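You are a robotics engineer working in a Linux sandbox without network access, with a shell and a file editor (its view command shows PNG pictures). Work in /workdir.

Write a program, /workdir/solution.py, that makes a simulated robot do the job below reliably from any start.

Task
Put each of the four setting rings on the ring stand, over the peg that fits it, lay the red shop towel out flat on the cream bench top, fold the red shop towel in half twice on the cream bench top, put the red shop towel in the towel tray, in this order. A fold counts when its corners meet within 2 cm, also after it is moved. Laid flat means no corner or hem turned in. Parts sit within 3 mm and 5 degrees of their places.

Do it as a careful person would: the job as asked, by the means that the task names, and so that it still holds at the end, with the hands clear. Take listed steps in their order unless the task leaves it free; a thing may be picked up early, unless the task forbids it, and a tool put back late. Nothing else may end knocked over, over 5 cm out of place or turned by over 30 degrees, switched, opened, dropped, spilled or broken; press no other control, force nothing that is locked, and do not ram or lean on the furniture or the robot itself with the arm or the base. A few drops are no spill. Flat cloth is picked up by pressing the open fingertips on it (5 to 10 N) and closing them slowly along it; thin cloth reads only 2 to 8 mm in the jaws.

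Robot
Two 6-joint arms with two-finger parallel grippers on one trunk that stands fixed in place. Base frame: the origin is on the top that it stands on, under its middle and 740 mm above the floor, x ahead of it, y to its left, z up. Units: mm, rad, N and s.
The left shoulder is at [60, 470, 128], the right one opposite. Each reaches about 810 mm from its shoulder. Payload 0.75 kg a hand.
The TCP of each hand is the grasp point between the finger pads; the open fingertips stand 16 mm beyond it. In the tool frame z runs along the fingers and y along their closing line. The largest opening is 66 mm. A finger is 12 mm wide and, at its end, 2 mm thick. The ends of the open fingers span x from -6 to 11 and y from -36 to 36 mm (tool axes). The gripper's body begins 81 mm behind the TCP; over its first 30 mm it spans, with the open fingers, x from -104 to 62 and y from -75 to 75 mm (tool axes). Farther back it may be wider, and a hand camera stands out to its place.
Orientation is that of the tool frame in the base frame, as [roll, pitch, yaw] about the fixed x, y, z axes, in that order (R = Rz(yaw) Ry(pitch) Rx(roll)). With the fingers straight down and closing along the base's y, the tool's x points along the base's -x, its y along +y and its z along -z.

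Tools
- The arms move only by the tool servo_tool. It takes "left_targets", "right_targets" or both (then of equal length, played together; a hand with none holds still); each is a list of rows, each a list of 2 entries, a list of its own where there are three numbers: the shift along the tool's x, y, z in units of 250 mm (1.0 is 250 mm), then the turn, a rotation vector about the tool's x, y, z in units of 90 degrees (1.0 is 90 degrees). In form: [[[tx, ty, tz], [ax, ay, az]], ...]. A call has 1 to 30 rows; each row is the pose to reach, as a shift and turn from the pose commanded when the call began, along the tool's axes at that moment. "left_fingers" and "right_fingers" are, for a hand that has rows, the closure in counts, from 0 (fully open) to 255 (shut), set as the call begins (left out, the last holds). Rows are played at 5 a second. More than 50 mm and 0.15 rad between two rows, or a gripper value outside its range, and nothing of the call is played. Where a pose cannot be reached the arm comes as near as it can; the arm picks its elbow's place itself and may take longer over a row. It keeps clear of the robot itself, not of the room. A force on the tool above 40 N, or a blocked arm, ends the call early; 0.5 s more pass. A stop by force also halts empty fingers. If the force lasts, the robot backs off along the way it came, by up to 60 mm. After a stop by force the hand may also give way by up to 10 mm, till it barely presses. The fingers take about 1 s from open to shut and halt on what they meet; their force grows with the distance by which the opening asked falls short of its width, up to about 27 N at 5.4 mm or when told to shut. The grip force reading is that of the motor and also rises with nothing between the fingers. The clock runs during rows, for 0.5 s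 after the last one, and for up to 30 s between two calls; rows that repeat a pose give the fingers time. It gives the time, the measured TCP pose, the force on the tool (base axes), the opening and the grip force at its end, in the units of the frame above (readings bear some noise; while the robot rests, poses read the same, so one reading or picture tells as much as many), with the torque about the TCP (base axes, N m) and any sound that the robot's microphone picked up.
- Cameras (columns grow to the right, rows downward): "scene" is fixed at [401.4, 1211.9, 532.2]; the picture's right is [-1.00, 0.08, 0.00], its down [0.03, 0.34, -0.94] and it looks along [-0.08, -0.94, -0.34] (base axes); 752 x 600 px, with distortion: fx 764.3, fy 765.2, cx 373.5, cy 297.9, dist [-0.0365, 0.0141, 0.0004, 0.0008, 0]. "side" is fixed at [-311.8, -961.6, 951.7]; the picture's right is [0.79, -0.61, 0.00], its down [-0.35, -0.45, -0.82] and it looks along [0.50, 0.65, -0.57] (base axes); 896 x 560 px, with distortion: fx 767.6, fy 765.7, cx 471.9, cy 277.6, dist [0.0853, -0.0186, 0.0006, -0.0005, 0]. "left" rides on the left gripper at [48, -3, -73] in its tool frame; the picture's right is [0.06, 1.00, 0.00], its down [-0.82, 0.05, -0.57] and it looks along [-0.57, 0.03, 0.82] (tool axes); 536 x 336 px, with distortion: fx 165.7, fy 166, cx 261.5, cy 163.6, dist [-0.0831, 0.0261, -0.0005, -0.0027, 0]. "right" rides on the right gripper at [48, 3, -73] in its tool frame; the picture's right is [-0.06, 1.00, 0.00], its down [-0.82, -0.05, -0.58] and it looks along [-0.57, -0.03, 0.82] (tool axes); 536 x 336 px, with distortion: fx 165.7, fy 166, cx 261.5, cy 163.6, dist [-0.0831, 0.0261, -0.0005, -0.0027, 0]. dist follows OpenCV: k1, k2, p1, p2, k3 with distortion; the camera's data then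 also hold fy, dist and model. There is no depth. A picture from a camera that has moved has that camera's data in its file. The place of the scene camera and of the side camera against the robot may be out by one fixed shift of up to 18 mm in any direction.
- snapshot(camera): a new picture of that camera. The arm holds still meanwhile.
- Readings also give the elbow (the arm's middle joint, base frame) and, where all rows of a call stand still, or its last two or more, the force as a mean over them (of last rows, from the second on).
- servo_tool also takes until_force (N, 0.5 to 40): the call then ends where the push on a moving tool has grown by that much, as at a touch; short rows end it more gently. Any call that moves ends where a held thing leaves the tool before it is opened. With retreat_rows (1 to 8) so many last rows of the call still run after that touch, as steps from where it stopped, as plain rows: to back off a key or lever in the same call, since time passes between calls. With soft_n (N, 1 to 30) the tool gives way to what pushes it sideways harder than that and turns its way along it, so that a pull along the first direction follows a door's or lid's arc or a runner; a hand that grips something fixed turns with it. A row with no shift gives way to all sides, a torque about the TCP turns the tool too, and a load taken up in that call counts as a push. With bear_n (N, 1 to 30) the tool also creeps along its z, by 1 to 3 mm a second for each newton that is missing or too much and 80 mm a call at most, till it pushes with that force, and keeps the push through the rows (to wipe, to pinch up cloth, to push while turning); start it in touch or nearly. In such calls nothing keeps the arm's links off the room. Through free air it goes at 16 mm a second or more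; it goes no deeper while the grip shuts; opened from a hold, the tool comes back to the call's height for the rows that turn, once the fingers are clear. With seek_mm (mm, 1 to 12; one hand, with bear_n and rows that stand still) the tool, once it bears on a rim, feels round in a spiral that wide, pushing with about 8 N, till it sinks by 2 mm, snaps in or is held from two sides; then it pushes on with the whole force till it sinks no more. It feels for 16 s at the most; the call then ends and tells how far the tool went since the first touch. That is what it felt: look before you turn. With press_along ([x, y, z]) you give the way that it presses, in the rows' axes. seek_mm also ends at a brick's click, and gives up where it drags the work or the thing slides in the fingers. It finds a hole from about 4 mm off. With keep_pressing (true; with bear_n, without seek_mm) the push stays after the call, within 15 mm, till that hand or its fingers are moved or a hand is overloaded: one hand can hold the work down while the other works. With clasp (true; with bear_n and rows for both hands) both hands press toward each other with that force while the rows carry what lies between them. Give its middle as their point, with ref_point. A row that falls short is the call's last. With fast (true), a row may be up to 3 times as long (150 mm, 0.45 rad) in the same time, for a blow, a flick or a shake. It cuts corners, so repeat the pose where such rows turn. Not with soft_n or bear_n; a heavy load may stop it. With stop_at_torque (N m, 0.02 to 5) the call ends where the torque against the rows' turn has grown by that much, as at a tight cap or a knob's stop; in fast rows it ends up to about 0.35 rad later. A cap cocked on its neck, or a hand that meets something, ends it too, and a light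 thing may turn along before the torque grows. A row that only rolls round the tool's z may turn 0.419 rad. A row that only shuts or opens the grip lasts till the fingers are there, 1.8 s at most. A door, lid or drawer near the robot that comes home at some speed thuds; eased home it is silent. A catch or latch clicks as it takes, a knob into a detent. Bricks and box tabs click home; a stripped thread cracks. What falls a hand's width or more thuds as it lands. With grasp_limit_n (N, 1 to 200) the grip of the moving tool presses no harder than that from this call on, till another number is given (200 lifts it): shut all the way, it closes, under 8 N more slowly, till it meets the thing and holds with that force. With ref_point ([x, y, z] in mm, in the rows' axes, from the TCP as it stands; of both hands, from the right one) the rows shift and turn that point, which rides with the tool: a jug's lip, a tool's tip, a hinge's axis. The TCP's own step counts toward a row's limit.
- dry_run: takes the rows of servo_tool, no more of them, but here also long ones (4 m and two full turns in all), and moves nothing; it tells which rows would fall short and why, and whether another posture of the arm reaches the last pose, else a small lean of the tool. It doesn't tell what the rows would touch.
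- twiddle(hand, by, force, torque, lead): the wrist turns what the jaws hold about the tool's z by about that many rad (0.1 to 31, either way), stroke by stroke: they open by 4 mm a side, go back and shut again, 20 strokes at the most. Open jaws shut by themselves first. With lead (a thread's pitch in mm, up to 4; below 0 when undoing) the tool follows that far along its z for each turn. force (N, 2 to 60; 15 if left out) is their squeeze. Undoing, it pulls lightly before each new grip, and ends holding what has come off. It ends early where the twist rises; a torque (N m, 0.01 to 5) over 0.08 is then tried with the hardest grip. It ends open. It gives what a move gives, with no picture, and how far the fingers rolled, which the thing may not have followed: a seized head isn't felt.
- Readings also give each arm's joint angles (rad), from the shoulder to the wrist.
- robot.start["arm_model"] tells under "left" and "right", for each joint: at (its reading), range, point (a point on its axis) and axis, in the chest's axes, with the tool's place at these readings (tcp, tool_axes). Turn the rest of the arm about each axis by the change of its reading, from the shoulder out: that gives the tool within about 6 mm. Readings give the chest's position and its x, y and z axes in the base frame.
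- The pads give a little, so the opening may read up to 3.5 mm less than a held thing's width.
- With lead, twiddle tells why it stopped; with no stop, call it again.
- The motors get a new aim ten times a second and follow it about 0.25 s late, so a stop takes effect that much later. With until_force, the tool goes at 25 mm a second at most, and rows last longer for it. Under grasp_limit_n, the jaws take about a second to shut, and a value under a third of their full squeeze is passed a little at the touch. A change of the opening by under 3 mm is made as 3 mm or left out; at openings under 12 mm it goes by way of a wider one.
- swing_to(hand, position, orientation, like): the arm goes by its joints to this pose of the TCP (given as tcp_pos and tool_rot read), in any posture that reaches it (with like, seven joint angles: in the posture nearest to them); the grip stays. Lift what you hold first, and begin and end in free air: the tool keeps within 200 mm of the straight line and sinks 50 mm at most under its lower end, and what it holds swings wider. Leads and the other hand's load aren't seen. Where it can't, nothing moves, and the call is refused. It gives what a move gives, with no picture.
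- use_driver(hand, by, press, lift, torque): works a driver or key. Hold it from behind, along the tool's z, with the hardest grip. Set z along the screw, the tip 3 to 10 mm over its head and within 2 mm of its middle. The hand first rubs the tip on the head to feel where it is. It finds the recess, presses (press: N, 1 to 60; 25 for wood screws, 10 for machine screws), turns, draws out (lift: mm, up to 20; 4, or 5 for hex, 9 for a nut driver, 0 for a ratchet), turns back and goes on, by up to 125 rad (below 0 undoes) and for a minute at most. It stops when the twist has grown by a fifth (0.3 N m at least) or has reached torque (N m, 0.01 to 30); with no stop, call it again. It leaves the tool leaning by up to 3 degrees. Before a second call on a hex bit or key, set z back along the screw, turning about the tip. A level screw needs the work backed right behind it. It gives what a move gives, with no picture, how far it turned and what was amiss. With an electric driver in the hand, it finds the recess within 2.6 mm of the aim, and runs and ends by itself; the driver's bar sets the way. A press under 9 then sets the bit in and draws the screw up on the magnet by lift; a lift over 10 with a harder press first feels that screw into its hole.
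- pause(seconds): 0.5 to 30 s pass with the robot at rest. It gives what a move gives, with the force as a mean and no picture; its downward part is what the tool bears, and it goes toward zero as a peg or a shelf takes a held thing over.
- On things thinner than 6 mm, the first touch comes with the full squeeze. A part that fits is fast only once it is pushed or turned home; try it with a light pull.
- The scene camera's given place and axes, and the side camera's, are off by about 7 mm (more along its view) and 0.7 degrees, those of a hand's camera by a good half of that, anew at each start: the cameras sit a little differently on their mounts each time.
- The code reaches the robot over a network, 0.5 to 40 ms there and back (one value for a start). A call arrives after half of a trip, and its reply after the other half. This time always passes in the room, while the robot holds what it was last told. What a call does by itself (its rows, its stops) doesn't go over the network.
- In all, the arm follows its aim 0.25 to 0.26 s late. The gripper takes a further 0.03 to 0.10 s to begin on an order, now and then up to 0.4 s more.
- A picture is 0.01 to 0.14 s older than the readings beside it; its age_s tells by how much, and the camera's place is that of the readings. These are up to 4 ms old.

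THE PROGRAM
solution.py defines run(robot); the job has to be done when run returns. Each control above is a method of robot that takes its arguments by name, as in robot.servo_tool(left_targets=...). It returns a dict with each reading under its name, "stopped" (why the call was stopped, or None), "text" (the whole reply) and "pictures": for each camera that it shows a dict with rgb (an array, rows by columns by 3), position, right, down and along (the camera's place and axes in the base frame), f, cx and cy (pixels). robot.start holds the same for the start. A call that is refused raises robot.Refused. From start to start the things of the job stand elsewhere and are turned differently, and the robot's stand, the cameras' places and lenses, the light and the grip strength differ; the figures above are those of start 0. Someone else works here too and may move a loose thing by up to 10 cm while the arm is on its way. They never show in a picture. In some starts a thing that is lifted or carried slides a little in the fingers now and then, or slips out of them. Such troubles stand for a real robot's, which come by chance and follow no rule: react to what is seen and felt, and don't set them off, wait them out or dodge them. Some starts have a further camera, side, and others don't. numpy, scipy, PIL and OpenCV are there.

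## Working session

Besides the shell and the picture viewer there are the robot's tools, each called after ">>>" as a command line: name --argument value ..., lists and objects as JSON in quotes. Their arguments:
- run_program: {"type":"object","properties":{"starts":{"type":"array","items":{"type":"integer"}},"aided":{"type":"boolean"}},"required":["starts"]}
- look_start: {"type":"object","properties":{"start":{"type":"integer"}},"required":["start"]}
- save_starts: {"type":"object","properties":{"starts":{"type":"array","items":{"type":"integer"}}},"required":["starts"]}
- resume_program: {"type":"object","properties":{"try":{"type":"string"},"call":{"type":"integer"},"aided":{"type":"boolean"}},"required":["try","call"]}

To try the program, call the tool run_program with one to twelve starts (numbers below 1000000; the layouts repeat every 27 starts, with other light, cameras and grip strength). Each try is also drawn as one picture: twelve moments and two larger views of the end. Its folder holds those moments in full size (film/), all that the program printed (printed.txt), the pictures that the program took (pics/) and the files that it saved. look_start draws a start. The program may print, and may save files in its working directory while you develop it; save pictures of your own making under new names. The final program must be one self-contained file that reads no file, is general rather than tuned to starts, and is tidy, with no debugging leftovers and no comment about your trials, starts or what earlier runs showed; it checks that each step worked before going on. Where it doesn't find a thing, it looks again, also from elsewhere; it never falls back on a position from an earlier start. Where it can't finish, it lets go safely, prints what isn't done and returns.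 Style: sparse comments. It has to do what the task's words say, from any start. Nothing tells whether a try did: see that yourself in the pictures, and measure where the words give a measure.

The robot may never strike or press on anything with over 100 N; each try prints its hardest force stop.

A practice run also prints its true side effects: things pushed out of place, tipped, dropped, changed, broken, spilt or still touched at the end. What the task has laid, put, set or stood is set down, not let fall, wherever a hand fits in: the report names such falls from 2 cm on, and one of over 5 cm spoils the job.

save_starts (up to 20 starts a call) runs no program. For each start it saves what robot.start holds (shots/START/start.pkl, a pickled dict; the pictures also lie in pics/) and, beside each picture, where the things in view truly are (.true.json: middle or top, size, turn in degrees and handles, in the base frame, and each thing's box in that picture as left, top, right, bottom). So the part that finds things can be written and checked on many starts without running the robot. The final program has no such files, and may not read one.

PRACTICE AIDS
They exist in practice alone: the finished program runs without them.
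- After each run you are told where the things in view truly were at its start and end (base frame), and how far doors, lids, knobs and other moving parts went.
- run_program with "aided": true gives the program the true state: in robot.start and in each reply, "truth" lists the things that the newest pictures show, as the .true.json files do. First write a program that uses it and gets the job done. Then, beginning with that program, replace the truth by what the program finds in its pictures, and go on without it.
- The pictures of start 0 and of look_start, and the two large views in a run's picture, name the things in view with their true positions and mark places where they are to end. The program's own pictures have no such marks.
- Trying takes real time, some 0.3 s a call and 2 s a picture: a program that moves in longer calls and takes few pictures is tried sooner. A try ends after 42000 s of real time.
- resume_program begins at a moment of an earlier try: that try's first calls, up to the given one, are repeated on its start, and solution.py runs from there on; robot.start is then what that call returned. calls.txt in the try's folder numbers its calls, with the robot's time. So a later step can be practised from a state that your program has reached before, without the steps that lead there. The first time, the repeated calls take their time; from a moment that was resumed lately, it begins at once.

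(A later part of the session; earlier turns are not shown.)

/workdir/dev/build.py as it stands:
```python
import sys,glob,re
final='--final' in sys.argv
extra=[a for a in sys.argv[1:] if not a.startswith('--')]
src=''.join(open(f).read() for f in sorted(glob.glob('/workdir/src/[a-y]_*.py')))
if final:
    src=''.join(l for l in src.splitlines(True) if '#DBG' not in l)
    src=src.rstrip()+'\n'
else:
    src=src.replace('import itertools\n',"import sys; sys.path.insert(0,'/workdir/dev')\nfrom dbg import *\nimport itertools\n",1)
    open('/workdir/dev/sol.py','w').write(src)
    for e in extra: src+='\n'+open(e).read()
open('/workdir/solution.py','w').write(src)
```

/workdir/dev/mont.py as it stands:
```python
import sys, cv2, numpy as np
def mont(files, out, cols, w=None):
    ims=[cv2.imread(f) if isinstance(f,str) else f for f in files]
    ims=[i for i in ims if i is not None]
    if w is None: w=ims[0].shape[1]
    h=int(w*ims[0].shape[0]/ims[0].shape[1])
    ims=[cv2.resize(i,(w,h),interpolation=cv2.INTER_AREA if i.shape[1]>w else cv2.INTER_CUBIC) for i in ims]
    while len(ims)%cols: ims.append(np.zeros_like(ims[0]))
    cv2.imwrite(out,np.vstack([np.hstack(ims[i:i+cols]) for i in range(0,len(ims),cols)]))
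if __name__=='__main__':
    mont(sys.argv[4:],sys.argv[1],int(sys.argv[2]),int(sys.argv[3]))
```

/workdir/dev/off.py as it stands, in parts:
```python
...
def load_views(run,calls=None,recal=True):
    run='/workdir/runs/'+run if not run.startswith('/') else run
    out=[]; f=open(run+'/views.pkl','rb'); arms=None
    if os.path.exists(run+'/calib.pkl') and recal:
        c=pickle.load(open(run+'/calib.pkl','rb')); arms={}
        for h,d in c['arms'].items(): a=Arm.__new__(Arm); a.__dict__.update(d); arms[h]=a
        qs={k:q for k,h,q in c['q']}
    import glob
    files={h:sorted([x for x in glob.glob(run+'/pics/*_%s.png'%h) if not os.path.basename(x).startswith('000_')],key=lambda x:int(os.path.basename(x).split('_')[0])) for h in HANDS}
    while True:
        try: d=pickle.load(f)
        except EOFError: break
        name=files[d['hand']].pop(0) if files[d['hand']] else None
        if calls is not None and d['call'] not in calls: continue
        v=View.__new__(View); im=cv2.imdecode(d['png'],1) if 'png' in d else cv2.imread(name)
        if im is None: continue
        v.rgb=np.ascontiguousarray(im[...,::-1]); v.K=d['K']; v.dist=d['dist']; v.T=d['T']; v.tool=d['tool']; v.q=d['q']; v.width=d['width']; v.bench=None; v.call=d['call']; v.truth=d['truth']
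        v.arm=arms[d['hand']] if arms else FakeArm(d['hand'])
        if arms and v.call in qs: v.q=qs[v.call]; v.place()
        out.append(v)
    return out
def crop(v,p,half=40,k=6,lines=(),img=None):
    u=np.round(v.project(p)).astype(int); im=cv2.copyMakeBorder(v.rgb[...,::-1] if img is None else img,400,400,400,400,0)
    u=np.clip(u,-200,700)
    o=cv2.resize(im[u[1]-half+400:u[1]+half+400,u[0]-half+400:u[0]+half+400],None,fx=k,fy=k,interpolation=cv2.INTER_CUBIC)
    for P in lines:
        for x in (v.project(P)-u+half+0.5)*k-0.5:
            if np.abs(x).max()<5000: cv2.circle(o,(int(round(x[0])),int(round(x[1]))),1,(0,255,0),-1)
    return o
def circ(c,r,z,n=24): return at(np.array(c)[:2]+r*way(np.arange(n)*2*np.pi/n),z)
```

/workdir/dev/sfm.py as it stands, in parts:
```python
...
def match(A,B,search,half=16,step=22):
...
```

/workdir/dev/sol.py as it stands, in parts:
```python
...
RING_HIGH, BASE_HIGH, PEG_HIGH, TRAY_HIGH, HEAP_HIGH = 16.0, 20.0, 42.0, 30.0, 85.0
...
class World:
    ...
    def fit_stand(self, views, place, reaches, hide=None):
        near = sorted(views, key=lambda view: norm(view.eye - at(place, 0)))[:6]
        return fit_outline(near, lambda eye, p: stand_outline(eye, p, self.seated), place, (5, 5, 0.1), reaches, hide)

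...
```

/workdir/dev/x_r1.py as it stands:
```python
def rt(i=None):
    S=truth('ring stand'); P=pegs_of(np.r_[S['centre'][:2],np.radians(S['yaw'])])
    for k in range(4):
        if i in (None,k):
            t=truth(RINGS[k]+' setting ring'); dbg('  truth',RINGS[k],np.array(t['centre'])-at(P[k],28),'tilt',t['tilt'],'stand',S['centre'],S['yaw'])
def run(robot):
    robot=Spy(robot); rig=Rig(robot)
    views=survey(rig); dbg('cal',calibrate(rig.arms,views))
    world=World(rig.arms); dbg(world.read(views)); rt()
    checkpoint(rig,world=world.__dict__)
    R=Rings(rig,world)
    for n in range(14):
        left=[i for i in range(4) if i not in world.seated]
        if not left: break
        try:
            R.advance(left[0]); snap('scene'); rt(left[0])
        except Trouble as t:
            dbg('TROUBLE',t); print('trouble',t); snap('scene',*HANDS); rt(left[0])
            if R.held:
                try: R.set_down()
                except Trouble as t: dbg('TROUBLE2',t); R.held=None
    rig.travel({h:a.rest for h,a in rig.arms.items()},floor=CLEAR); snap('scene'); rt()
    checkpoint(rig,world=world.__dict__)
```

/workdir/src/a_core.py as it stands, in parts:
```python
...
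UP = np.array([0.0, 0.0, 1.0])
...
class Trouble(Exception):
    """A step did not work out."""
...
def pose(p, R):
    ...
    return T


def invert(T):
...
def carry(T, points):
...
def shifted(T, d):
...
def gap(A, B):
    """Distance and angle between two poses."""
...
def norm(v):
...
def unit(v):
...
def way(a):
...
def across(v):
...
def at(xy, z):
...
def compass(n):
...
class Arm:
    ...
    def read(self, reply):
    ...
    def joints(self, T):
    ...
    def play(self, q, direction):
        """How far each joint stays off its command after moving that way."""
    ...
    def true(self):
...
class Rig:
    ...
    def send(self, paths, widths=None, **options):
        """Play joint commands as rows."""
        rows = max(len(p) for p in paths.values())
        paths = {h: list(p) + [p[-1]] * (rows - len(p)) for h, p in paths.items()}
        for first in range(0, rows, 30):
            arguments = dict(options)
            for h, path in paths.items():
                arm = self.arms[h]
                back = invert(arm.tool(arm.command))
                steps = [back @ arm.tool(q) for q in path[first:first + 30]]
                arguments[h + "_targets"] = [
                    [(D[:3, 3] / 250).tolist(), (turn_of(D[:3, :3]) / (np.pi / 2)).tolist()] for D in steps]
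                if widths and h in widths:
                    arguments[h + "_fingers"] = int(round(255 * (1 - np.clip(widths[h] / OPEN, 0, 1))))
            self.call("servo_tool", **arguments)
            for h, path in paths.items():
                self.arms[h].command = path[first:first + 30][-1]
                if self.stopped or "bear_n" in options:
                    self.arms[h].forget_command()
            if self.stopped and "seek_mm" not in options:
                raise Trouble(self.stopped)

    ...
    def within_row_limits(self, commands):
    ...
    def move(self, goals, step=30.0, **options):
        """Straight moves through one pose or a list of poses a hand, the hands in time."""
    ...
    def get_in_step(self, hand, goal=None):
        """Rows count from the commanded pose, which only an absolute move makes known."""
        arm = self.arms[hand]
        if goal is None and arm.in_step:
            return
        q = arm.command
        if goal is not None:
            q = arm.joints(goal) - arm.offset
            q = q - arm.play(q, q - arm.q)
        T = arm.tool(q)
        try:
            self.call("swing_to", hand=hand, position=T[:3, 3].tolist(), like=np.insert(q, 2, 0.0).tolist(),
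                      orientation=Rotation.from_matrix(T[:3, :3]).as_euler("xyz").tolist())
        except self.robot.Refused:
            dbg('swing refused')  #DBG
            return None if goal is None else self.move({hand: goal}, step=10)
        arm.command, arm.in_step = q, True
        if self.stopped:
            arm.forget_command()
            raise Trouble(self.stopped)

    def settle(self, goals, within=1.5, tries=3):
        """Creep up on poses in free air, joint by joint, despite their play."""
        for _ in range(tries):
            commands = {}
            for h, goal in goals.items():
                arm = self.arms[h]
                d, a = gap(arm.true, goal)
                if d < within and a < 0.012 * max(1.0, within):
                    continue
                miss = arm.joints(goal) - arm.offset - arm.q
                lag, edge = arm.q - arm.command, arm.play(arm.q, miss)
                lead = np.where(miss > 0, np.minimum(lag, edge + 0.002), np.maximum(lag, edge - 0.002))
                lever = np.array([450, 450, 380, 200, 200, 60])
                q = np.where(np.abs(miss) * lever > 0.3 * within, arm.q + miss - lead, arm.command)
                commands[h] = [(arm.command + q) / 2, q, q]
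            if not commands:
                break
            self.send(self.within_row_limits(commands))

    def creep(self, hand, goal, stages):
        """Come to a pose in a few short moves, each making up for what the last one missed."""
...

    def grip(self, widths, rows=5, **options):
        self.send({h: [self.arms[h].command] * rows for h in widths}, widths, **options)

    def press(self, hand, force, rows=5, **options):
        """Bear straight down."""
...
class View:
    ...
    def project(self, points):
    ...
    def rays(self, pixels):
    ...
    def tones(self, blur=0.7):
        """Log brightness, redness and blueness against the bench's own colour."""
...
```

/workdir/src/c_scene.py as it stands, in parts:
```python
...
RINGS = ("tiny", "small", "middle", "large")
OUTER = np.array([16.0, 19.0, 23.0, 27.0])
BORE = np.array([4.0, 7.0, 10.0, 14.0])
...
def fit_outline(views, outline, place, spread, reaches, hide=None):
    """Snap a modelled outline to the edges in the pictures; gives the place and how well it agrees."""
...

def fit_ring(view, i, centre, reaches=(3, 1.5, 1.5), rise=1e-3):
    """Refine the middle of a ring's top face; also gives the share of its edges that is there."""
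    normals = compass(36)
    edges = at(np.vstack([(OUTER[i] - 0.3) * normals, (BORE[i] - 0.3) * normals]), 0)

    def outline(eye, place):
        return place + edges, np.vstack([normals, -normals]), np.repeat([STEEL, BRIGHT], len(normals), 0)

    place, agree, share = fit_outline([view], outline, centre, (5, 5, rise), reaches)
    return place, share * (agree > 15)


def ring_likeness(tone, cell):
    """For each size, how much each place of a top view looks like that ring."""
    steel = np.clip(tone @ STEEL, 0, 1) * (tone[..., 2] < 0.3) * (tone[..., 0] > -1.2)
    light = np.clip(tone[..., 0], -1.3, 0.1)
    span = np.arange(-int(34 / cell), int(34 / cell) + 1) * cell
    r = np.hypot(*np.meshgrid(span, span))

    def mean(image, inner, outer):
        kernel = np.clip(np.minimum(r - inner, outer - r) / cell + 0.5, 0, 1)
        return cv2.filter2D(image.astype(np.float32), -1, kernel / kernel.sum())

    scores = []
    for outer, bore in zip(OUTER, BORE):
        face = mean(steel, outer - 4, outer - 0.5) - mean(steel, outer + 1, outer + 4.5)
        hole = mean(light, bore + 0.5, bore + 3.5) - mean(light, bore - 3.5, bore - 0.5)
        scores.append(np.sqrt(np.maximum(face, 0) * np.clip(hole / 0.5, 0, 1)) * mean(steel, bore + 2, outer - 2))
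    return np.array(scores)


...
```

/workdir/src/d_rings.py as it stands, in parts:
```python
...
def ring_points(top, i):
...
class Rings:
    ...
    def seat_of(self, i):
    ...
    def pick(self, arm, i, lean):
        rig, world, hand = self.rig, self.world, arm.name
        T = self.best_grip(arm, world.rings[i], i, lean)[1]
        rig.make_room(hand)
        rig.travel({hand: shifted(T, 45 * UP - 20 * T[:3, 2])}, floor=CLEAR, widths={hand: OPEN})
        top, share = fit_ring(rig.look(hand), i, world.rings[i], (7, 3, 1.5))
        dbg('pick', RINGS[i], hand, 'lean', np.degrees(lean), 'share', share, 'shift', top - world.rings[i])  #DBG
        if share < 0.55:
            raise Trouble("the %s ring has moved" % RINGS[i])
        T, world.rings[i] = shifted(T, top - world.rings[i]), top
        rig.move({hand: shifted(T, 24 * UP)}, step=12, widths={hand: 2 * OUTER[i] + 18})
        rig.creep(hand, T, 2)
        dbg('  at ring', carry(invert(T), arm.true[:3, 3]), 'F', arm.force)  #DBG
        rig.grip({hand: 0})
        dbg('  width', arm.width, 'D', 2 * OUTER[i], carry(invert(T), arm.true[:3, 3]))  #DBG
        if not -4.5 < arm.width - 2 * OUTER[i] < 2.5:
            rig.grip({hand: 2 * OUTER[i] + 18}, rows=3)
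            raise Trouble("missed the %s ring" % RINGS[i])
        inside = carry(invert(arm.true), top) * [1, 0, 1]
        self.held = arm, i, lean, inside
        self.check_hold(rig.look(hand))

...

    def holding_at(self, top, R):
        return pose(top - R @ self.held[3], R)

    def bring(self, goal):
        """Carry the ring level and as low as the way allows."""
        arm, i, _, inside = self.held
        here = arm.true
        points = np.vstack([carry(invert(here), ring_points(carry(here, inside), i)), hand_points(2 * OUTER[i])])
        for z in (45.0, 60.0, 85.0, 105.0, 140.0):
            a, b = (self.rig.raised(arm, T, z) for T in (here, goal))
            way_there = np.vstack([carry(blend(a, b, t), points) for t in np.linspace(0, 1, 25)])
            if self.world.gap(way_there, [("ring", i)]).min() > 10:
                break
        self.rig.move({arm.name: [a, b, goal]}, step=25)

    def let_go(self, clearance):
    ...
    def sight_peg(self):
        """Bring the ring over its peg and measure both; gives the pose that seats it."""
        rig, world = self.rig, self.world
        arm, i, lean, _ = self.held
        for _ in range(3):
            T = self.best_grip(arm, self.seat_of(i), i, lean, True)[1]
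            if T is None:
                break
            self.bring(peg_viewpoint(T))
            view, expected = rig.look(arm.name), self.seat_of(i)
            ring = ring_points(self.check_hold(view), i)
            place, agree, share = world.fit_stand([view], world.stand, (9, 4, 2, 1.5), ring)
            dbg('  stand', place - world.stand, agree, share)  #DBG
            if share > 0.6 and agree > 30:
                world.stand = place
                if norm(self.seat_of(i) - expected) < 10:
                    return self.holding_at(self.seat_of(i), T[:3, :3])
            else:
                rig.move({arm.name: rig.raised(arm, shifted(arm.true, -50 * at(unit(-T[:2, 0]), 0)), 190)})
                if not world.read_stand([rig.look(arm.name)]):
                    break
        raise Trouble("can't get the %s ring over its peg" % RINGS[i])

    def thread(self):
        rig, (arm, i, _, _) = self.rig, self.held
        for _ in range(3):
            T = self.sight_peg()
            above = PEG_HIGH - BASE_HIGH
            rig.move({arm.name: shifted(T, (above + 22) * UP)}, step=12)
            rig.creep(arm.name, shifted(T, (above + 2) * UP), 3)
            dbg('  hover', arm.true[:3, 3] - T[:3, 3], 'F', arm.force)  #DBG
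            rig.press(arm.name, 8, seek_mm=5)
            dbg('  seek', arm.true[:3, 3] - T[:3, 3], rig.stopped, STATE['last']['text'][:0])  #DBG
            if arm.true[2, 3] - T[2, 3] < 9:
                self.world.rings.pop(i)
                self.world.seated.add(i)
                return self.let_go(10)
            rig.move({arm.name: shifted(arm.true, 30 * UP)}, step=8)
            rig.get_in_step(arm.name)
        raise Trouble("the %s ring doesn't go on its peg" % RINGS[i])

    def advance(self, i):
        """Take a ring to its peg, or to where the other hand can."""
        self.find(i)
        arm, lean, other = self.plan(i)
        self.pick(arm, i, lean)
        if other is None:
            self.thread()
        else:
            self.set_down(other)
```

View /tmp/m.png

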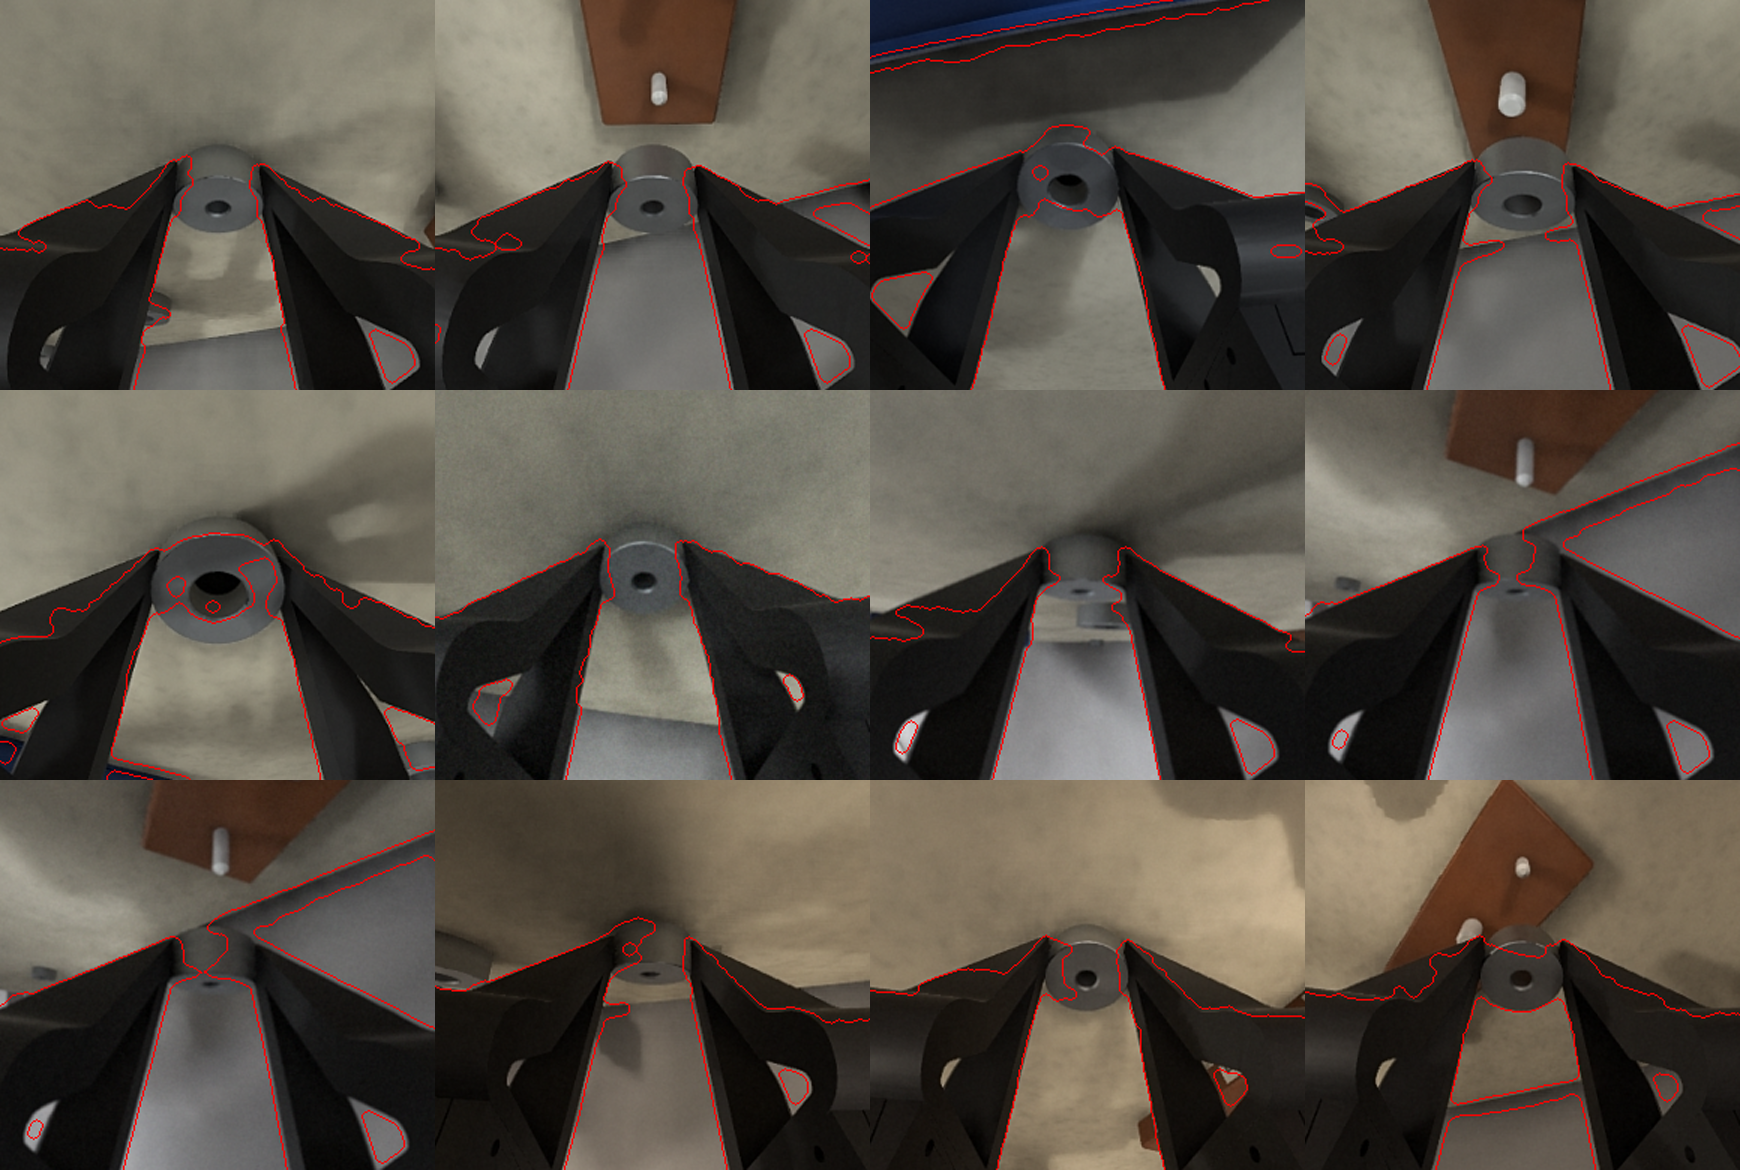

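```bash
cd /workdir/runs; grep -n -B7 -A7 "left the tool" 019_start21/log.txt | cut -c1-200; grep -n -B7 -A5 "left the tool" 019_start9/log.txt | cut -c1-200; sed -n 12,40p 019_start21/log.txt | cut -c1-160
```

```text
63-[179 218s]   truth tiny [ 25.   -11.67  61.  ] tilt 0 stand [521.0, 284.0, 21.0] -60.00
64-[182 223s]   set down [-1.43  0.02  0.82]
65-[188 230s] ring at [401.04 204.45  16.  ] [np.float64(0.99), np.float64(0.3), 0.0, 0.0]
66-[190 232s] pick tiny left lean 0.00 share 0.99 shift [0.36 0.03 0.  ]
67-[193 236s]   at ring [ 0.23  0.22 -0.28] F [ 0.9 -0.2  2.4]
68-[194 238s]   width 30.60 D 32.00 [-0.12  0.24  0.93]
69-[195 238s]   hold 0.94 was [ 0.12 -0.    1.58] now [-0.28  0.26  2.35] w 30.60
70:[196 240s] TROUBLE stopped in row 6 (left hand): the held thing left the tool; the commanded pose is now the measured one
71-[199 240s]   truth tiny [ -64.   -148.67  -20.  ] tilt 0 stand [521.0, 284.0, 21.0] -60.00
72-[202 245s]   set down [  2.87  -0.32 -12.69]
73-[208 251s] ring at [409.9  214.54  16.  ] [np.float64(0.99), np.float64(0.32), np.float64(0.26), 0.0]
74-[210 254s] pick tiny left lean 0.00 share 0.99 shift [ 0.51 -0.29  0.  ]
75-[213 258s]   at ring [-0.42  0.2   0.33] F [1.2 0.1 2.3]
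76-[214 259s]   width 30.40 D 32.00 [-0.93  0.69  0.23]
77-[215 259s]   hold 0.94 was [ 0.94 -0.    2.27] now [0.86 0.33 2.89] w 30.40
--
116-[309 360s] ring at [400.13 205.05  16.  ] [np.float64(0.99), np.float64(0.32), 0.0, 0.0]
117-[311 362s] pick tiny left lean 0.00 share 0.99 shift [ 0.47 -0.16  0.  ]
118-[314 366s]   at ring [-0.11 -0.32  0.32] F [ 1.1 -0.2  1. ]
119-[315 368s]   width 30.40 D 32.00 [-0.05 -0.24  0.81]
120-[316 368s]   hold 0.00 was [0.06 0.   1.69] now [0.06 0.   1.69] w 30.40
121-[316 368s] TROUBLE the tiny ring has slipped
122-[319 368s]   truth tiny [ -72.   -154.67  -20.  ] tilt 0 stand [521.0, 284.0, 21.0] -60.00
123:[320 370s] TROUBLE2 stopped in row 5 (left hand): the held thing left the tool; the commanded pose is now the measured one
124-[324 372s] ring at [398.16 205.87  16.  ] [np.float64(0.99), np.float64(0.32), 0.0, 0.0]
125-[326 375s] pick tiny left lean 0.00 share 0.99 shift [ 0.27 -0.04 -0.  ]
126-[329 379s]   at ring [-0.49 -0.01  0.72] F [ 0.5 -0.7  1.8]
127-[330 381s]   width 30.60 D 32.00 [-0.18  0.89  2.51]
128-[331 381s]   hold 0.98 was [ 0.18 -0.   -0.01] now [-0.14  0.   -0.03] w 30.60
129-[333 384s]   hold 0.00 was [-0.14  0.   -0.03] now [-0.14  0.   -0.03] w 30.60
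130-[333 384s] TROUBLE the tiny ring has slipped
132-[317 402s]   set down [-1.11  0.55  1.08]
133-[323 410s] ring at [480.07 129.    16.  ] [np.float64(0.97), np.float64(0.32), 0.0, 0.0]
134-[323 410s] ring at [350.07 -39.    16.  ] [0.0, 0.0, np.float64(0.36), np.float64(0.82)]
135-[325 414s] pick tiny left lean 40.00 share 0.93 shift [-1.92  1.02 -0.  ]
136-[328 418s]   at ring [0.31 0.27 1.18] F [-0.8 -1.4  1.1]
137-[329 420s]   width 30.20 D 32.00 [ 0.48 -0.18  1.3 ]
138-[330 420s]   hold 0.61 was [-3.71  0.    4.79] now [-11.94   1.    17.01] w 30.20
139:[331 422s] TROUBLE stopped in row 7 (left hand): the held thing left the tool; the commanded pose is now the measured one
140-[334 422s]   truth tiny [-136.42   45.05  -20.  ] tilt 0 stand [608.0, 155.0, 21.0] 114.00
141-[337 427s]   set down [ 1.4  -0.22  1.18]
142-[343 435s] ring at [510.91 122.27  16.  ] [np.float64(0.96), np.float64(0.34), 0.0, 0.0]
143-[343 435s] ring at [348.91 -38.73  16.  ] [0.0, 0.0, np.float64(0.33), np.float64(0.86)]
144-[345 439s] pick tiny left lean 40.00 share 0.89 shift [-2.19  0.33 -0.  ]
[66 77s] checkpoint 66
[68 92s] ring at [599.  14.  16.] [np.float64(0.97), np.float64(0.37), np.float64(0.29), np.float64(0.0)]
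[68 92s] ring at [546. -85.  16.] [0.0, np.float64(0.41), np.float64(0.42), np.float64(0.9)]
[70 94s] pick tiny left lean 40.00 share 0.97 shift [ 0.    0.25 -0.  ]
[73 98s]   at ring [0.4  0.14 0.91] F [-2.3  2.1  2.2]
[74 100s]   width 30.80 D 32.00 [-1.02 -0.06  1.06]
[75 100s]   hold 0.73 was [-2.17  0.    5.06] now [-8.6   0.58 15.08] w 30.80
[78 107s]   set down [ 0.05 -0.49 -0.65]
[81 110s]   truth tiny [ -71.   -153.67  -20.  ] tilt 0 stand [521.0, 284.0, 21.0] -60.00
[85 116s] ring at [400.01 206.33  16.  ] [np.float64(0.99), np.float64(0.37), 0.0, 0.0]
[87 119s] pick tiny left lean 0.00 share 0.99 shift [0.39 0.37 0.  ]
[90 123s]   at ring [ 0.67 -0.5   0.31] F [ 1.6 -0.8  2.1]
[91 125s]   width 31.00 D 32.00 [ 0.9  -0.55  1.81]
[92 125s]   hold 0.96 was [-0.9   0.    0.69] now [-1.44  0.31  1.21] w 31.00
[94 128s]   hold 0.00 was [-1.44  0.31  1.21] now [-1.44  0.31  1.21] w 31.00
[94 128s] TROUBLE the tiny ring has slipped
[97 128s]   truth tiny [ 26.   -10.67  63.  ] tilt 0 stand [521.0, 284.0, 21.0] -60.00
[100 134s]   set down [-0.33  0.32  1.92]
[106 140s] ring at [401.78 204.4   16.  ] [np.float64(0.99), np.float64(0.26), 0.0, 0.0]
[108 143s] pick tiny left lean 0.00 share 0.99 shift [-0.2  -0.38  0.  ]
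[111 147s]   at ring [-0.55 -0.23  0.22] F [ 0.7 -0.2  2.4]
[112 149s]   width 31.20 D 32.00 [-0.42 -0.07  1.23]
[113 149s]   hold 0.00 was [0.42 0.   1.27] now [0.42 0.   1.27] w 31.20
[113 149s] TROUBLE the tiny ring has slipped
[116 149s]   truth tiny [ -71.   -155.67  -20.  ] tilt 0 stand [521.0, 284.0, 21.0] -60.00
[119 153s]   set down [-0.18 -0.31  1.21]
[125 160s] ring at [399.62 204.91  16.  ] [np.float64(0.99), np.float64(0.29), 0.0, 0.0]
[127 162s] pick tiny left lean 0.00 share 0.99 shift [ 0.39 -0.22  0.  ]
[130 166s]   at ring [-0.5   0.66 -0.28] F [1.1 0.  0.7]
```

```bash
cd /workdir; python3 - <<'E'
s=open('src/a_core.py').read()
a=s.index('    def settle('); b=s.index('    def grip(')
s=s[:a]+'''    def creep(self, hand, goals):
        """Go through close-set poses one call each, learning the joints' play on the way."""
        arm, joint, extra = self.arms[hand], np.arange(6), np.zeros((2, 6))
        for goal in goals:
            q = arm.joints(goal) - arm.offset
            step = q - arm.q
            moving, side = np.abs(step) * [450, 450, 380, 200, 200, 60] > 0.25, (step > 0).astype(int)
            lag, expected = arm.q - arm.command, arm.play(q, step)
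            command = np.where(moving, q - expected - extra[side, joint], arm.command)
            n = int(gap(arm.true, goal)[0] / 6) + 1
            first = arm.command + np.where(moving, lag - expected - extra[side, joint], 0) * 0.7
            rows = [first + (command - first) * (k + 1) / n for k in range(n)]
            self.send(self.within_row_limits({hand: rows + rows[-1:]}))
            extra[side, joint] = np.where(moving, arm.q - arm.command - expected, extra[side, joint])
            dbg('    creep', arm.true[:3, 3] - goal[:3, 3], np.degrees(gap(arm.true, goal)[1]), 'F', arm.force)  #DBG

'''+s[b:]
s=s.replace('''if self.stopped and "seek_mm" not in options:''','''if self.stopped:''')
open('src/a_core.py','w').write(s)

s=open('src/c_scene.py').read()
s=s.replace("def fit_ring(view, i, centre, reaches=(3, 1.5, 1.5), rise=1e-3):","def fit_ring(view, i, centre, reaches=(3, 1.5, 1.5)):")
s=s.replace('''        return place + edges, np''','''        return at(place, centre[2]) + edges, np''')
s=s.replace('''fit_outline([view], outline, centre, (5, 5, rise), reaches)
    return place, share''','''fit_outline([view], outline, centre[:2], (5, 5), reaches)
    return at(place, centre[2]), share''')
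s=s.replace('''def ring_likeness''','''def fit_held_ring(view, i, centre):
    """The top face's middle of a ring between the fingers, whatever lies behind it, and how distinct it is."""
    light = view.tones(0.8)[..., 0]
    slope = np.dstack([cv2.Sobel(light, cv2.CV_32F, 1, 0), cv2.Sobel(light, cv2.CV_32F, 0, 1)]) / 8
    shifts = np.stack(np.meshgrid(*[np.arange(-15, 15.1, 0.3)] * 2), -1).reshape(-1, 1, 2)
    score = 0.0
    for radius, signed in ((OUTER[i] - 0.3, False), (BORE[i] - 0.2, True)):
        pixels = view.project(centre + at(radius * compass(40), 0))
        normals = unit(across(np.roll(pixels, -1, 0) - np.roll(pixels, 1, 0)))
        normals *= np.sign(np.sum(normals * (pixels - pixels.mean(0))))
        rise = np.sum(cv2.remap(slope, (pixels + shifts).astype(np.float32), None, cv2.INTER_LINEAR) * normals, -1)
        score = score + np.sqrt(np.maximum(rise, 0) if signed else np.abs(rise)).mean(1)
    sight = unit(view.rays(view.project(centre) + shifts[score.argmax(), 0]))
    return view.eye + sight * norm(centre - view.eye), score.max() / np.median(score)


def ring_likeness''')
open('src/c_scene.py','w').write(s)
E
cd dev; python3 build.py; cat > t11.py <<'E'
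from off import *
import re
ims=[]
for run in ('019_start0','019_start9','019_start21'):
    V={v.call:v for v in load_views(run)}; L=open('/workdir/runs/'+run+'/log.txt').read().splitlines(); k=0
    for n,l in enumerate(L):
        m=re.search(r'pick (\w+) ',l)
        if m: i=RINGS.index(m.group(1)); first=True
        m=re.match(r'\[(\d+) .*hold \S+ was \[(.*?)\]',l)
        if m:
            if first: inside=np.array(m.group(2).split(),float)
            v=V[int(m.group(1))]; t0=time.time(); top,q=fit_held_ring(v,i,carry(v.tool,inside)); k+=1
            print(run,v.call,RINGS[i],first,inside,carry(invert(v.tool),top)-inside,'%.2f'%q,'%.2fs'%(time.time()-t0)); first=False
            if k<=8: ims.append(crop(v,top,half=55,k=3,lines=[circ(top,OUTER[i],top[2]),circ(top,BORE[i],top[2],12)]))
mont(ims,'/tmp/m.png',6,280)
E
python3 t11.py
```

```text
019_start0 75 tiny True [-2.14 -0.    2.66] [ 0.03  0.47 -0.01] 4.06 0.06s
019_start0 77 tiny False [-2.14 -0.    2.66] [0.16 0.46 0.09] 4.26 0.04s
019_start0 97 small True [-1.06  0.    0.51] [-0.5   0.8  -0.23] 3.37 0.04s
019_start0 117 small True [-2.14  0.    3.3 ] [0.29 0.46 0.18] 3.60 0.04s
019_start0 119 small False [-2.14  0.    3.3 ] [0.27 0.3  0.18] 3.35 0.04s
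019_start0 139 middle True [-0.55 -0.   -1.14] [0.9  0.71 0.65] 3.05 0.04s
019_start0 157 middle True [-0.44 -0.   -0.24] [0.51 0.42 0.35] 3.27 0.04s
019_start0 176 middle True [ 0.54 -0.   -0.72] [0.14 0.29 0.08] 3.16 0.04s
019_start0 195 middle True [-0.25 -0.   -0.14] [0.39 0.43 0.26] 3.25 0.04s
019_start0 214 middle True [-0.17 -0.   -0.6 ] [0.39 0.43 0.26] 3.28 0.04s
019_start0 233 middle True [-1.24 -0.   -0.46] [0.15 0.45 0.08] 3.11 0.04s
019_start0 235 middle False [-1.24 -0.   -0.46] [0.49 0.12 0.36] 2.83 0.04s
019_start0 237 middle False [-1.24 -0.   -0.46] [0.62 0.27 0.45] 2.71 0.04s
019_start0 256 middle True [-0.1   0.    0.31] [0.51 0.27 0.35] 3.07 0.04s
019_start0 258 middle False [-0.1   0.    0.31] [0.76 0.41 0.53] 2.67 0.04s
019_start0 277 middle True [ 0.39 -0.   -0.11] [0.63 0.41 0.44] 3.19 0.04s
019_start0 279 middle False [ 0.39 -0.   -0.11] [0.75 0.26 0.53] 2.77 0.04s
019_start0 298 middle True [-0.42 -0.   -0.23] [0.38 0.28 0.27] 3.15 0.04s
019_start0 300 middle False [-0.42 -0.   -0.23] [0.62 0.27 0.45] 2.69 0.04s
019_start0 319 middle True [ 0.12 -0.    0.18] [0.27 0.44 0.17] 3.09 0.04s
019_start0 321 middle False [ 0.12 -0.    0.18] [0.64 0.42 0.44] 2.61 0.04s
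019_start0 340 middle True [-0.53 -0.   -0.15] [0.26 0.29 0.18] 3.14 0.04s
019_start0 342 middle False [-0.53 -0.   -0.15] [0.49 0.12 0.36] 2.77 0.04s
019_start9 75 tiny True [-0.79  0.    3.72] [-0.16  0.32 -0.08] 3.98 0.03s
019_start9 93 tiny True [-3.63 -0.    6.53] [0.01 0.16 0.  ] 2.92 0.03s
019_start9 95 tiny False [-3.63 -0.    6.53] [ 0. -0.  0.] 3.04 0.03s
019_start9 114 tiny True [-4.58 -0.    5.  ] [0.42 0.47 0.29] 2.69 0.03s
019_start9 116 tiny False [-4.58 -0.    5.  ] [ 0.53 -0.03  0.39] 3.16 0.03s
019_start9 137 tiny True [-5.21  0.    5.44] [0.41 0.31 0.3 ] 2.61 0.03s
019_start9 139 tiny False [-5.21  0.    5.44] [ 0.52 -0.2   0.39] 3.09 0.03s
019_start9 158 tiny True [-4.26 -0.    5.76] [0.28 0.31 0.2 ] 2.84 0.03s
019_start9 160 tiny False [-4.26 -0.    5.76] [ 0.93 -0.06  0.67] 3.22 0.03s
019_start9 179 tiny True [-5.87  0.    5.95] [0.43 0.48 0.3 ] 2.51 0.03s
019_start9 181 tiny False [-5.87  0.    5.95] [ 0.53 -0.03  0.4 ] 3.29 0.03s
019_start9 200 tiny True [-3.86  0.    4.68] [0.29 0.47 0.19] 2.74 0.03s
019_start9 202 tiny False [-3.86  0.    4.68] [0.27 0.15 0.19] 3.31 0.03s
019_start9 223 tiny True [-3.53  0.    5.46] [0.15 0.32 0.1 ] 2.72 0.03s
019_start9 225 tiny False [-3.53  0.    5.46] [ 0.26 -0.02  0.19] 3.24 0.03s
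019_start9 244 tiny True [-4.45  0.    5.3 ] [0.42 0.47 0.29] 2.76 0.03s
019_start9 246 tiny False [-4.45  0.    5.3 ] [ 0.4  -0.02  0.29] 3.27 0.03s
019_start9 265 tiny True [-3.96  0.    4.65] [0.3  0.63 0.19] 2.80 0.03s
019_start9 267 tiny False [-3.96  0.    4.65] [ 0.26 -0.02  0.19] 3.31 0.03s
019_start9 288 tiny True [-4.62  0.    5.31] [0.29 0.48 0.2 ] 2.74 0.03s
019_start9 290 tiny False [-4.62  0.    5.31] [ 0.4  -0.02  0.29] 3.12 0.03s
019_start9 309 tiny True [-5.    0.    5.49] [0.27 0.15 0.2 ] 2.76 0.03s
019_start9 311 tiny False [-5.    0.    5.49] [ 0.39 -0.19  0.29] 3.07 0.03s
019_start9 330 tiny True [-3.71  0.    4.79] [0.28 0.31 0.19] 2.70 0.03s
019_start9 350 tiny True [-4.29 -0.    4.72] [0.14 0.16 0.1 ] 3.12 0.03s
019_start21 75 tiny True [-2.17  0.    5.06] [ 0.01  0.18 -0.  ] 3.44 0.03s
019_start21 92 tiny True [-0.9   0.    0.69] [-0.1   0.52 -0.1 ] 4.44 0.03s
019_start21 94 tiny False [-0.9   0.    0.69] [-0.12  0.35 -0.1 ] 4.48 0.03s
019_start21 113 tiny True [0.42 0.   1.27] [-0.13  0.18 -0.09] 4.49 0.03s
019_start21 132 tiny True [ 0.41 -0.    1.78] [-0.26  0.36 -0.19] 4.33 0.03s
019_start21 134 tiny False [ 0.41 -0.    1.78] [-0.11  0.52 -0.1 ] 4.62 0.03s
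019_start21 153 tiny True [-0.3  -0.    0.67] [-0.38  0.53 -0.29] 4.43 0.04s
019_start21 155 tiny False [-0.3  -0.    0.67] [-0.38  0.53 -0.29] 4.45 0.04s
019_start21 174 tiny True [0.56 0.   1.98] [-0.12  0.35 -0.1 ] 4.49 0.04s
019_start21 176 tiny False [0.56 0.   1.98] [-0.11  0.52 -0.1 ] 4.52 0.04s
019_start21 195 tiny True [ 0.12 -0.    1.58] [-0.11  0.52 -0.1 ] 4.63 0.04s
019_start21 215 tiny True [ 0.94 -0.    2.27] [0.17 0.33 0.09] 4.18 0.04s
019_start21 217 tiny False [ 0.94 -0.    2.27] [0.17 0.33 0.09] 4.66 0.04s
019_start21 236 tiny True [-0.44 -0.    0.88] [ 0.01  0.17 -0.  ] 4.43 0.03s
019_start21 238 tiny False [-0.44 -0.    0.88] [ 0.02  0.34 -0.  ] 4.65 0.03s
019_start21 257 tiny True [-0.18  0.    1.58] [-0.26  0.36 -0.19] 4.49 0.03s
019_start21 259 tiny False [-0.18  0.    1.58] [-0.26  0.36 -0.19] 4.78 0.03s
019_start21 278 tiny True [ 0.41 -0.    0.78] [-0.26  0.35 -0.19] 4.43 0.03s
019_start21 297 tiny True [0.66 0.   1.27] [-0.12  0.35 -0.1 ] 4.40 0.03s
019_start21 316 tiny True [0.06 0.   1.69] [ 0.01  0.17 -0.  ] 4.46 0.03s
019_start21 331 tiny True [ 0.18 -0.   -0.01] [-0.27  0.18 -0.19] 4.32 0.03s
019_start21 333 tiny False [ 0.18 -0.   -0.01] [-0.25  0.35 -0.19] 4.65 0.04s
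```

View /tmp/m.png

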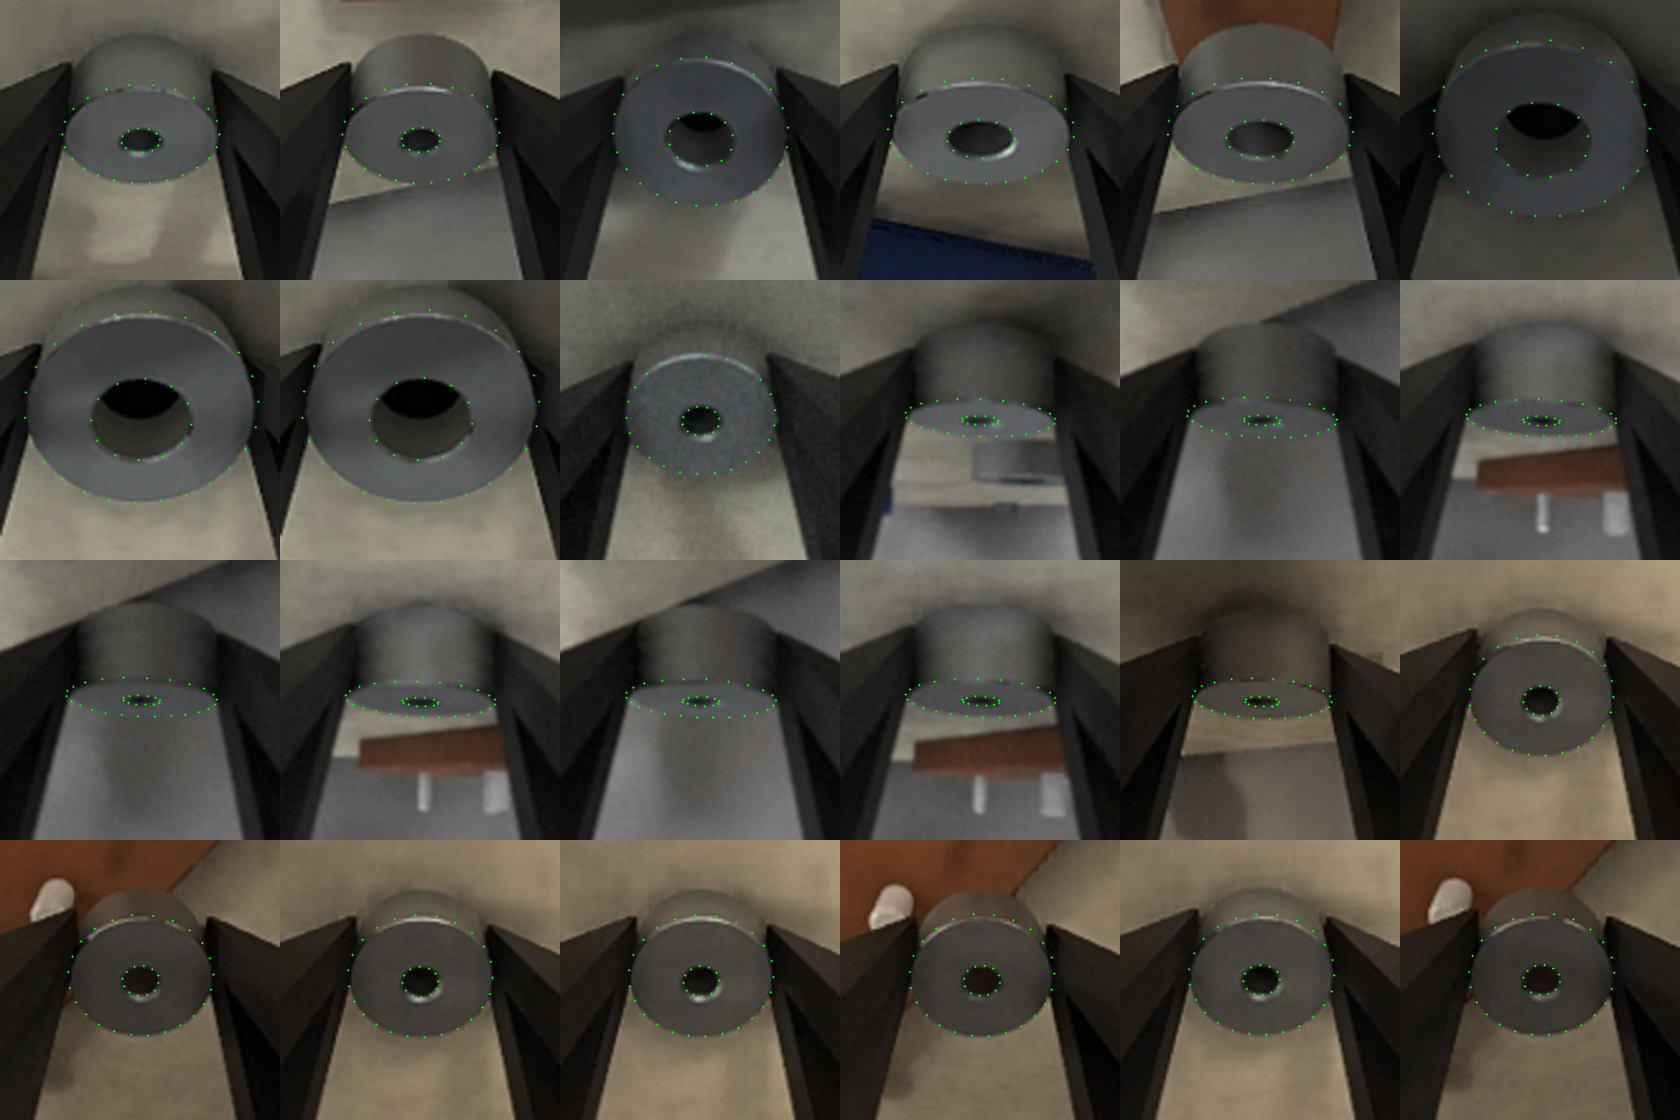

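```bash
cd /workdir; python3 - <<'E'
s=open('src/d_rings.py').read()
s=s.replace('''        rig.move({hand: shifted(T, 24 * UP)}, step=12, widths={hand: 2 * OUTER[i] + 18})
        rig.creep(hand, T, 2)
''','''        rig.move({hand: shifted(T, 30 * UP)}, step=12, widths={hand: 2 * OUTER[i] + 18}, rest=0)
        rig.creep(hand, [shifted(T, z * UP) for z in (17, 6, 0)])
''')
a=s.index('        inside = carry(invert(arm.true), top)'); b=s.index('    def holding_at')
s=s[:a]+'''        self.held = arm, i, lean, carry(invert(arm.true), top) * [1, 0, 1]

    def check_hold(self, view):
        """Where the held ring is, provided that it has stayed put in the fingers."""
        arm, i, _, inside = self.held
        expected = carry(view.tool, inside)
        top, distinct = fit_held_ring(view, i, expected)
        dbg('  hold', distinct, inside, carry(invert(view.tool), top) - inside, 'w', arm.width)  #DBG
        if distinct < 1.9 or norm(top - expected) > 2.2 or arm.width < 2 * OUTER[i] - 5:
            raise Trouble("the %s ring has slipped" % RINGS[i])
        return top

'''+s[s.index('    def bring'):]
s=s.replace('''            ring = ring_points(self.check_hold(view), i)
            place, agree, share = world.fit_stand([view], world.stand, (9, 4, 2, 1.5), ring)
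''','''            top = self.check_hold(view)
            place, agree, share = world.fit_stand([view], world.stand, (9, 4, 2, 1.5), ring_points(top, i))
''')
s=s.replace('''                    return self.holding_at(self.seat_of(i), T[:3, :3])
''','''                    return pose(self.seat_of(i) - T[:3, :3] @ carry(invert(view.tool), top), T[:3, :3])
''')
a=s.index('    def thread'); b=s.index('    def advance')
s=s[:a]+'''    def thread(self):
        rig, (arm, i, _, _) = self.rig, self.held
        rim = PEG_HIGH - BASE_HIGH
        for nudge in ((0, 0), (0, 0), (1.5, 0), (-1.5, 0), (0, 1.5), (0, -1.5)):
            T = self.sight_peg()
            T = shifted(T, at(T[:2, :2] @ nudge, 0))
            rig.move({arm.name: shifted(T, (rim + 32) * UP)}, step=12, rest=0)
            rig.creep(arm.name, [shifted(T, (rim + z) * UP) for z in (18, 9, 3, -7)])
            if arm.true[2, 3] - T[2, 3] < rim - 3.5:
                rig.press(arm.name, 7)
            dbg('  pressed', arm.true[:3, 3] - T[:3, 3], arm.force)  #DBG
            if arm.true[2, 3] - T[2, 3] < 8:
                self.world.rings.pop(i)
                self.world.seated.add(i)
                return self.let_go(10)
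            rig.move({arm.name: shifted(arm.true, 30 * UP)}, step=8)
            rig.get_in_step(arm.name)
        raise Trouble("the %s ring doesn't go on its peg" % RINGS[i])

'''+s[b:]
open('src/d_rings.py','w').write(s)
s=open('dev/x_r1.py').read()
s=s.replace("            if R.held:\n","            if R.held and R.held[0].width<10:\n                R.world.rings[R.held[1]]=at(R.held[0].true[:3,3],16); R.held=None\n            if R.held:\n")
open('dev/x_r1.py','w').write(s)
E
python3 dev/build.py dev/x_r1.py; python3 -c "import solution"
```

```text
(no output)
```

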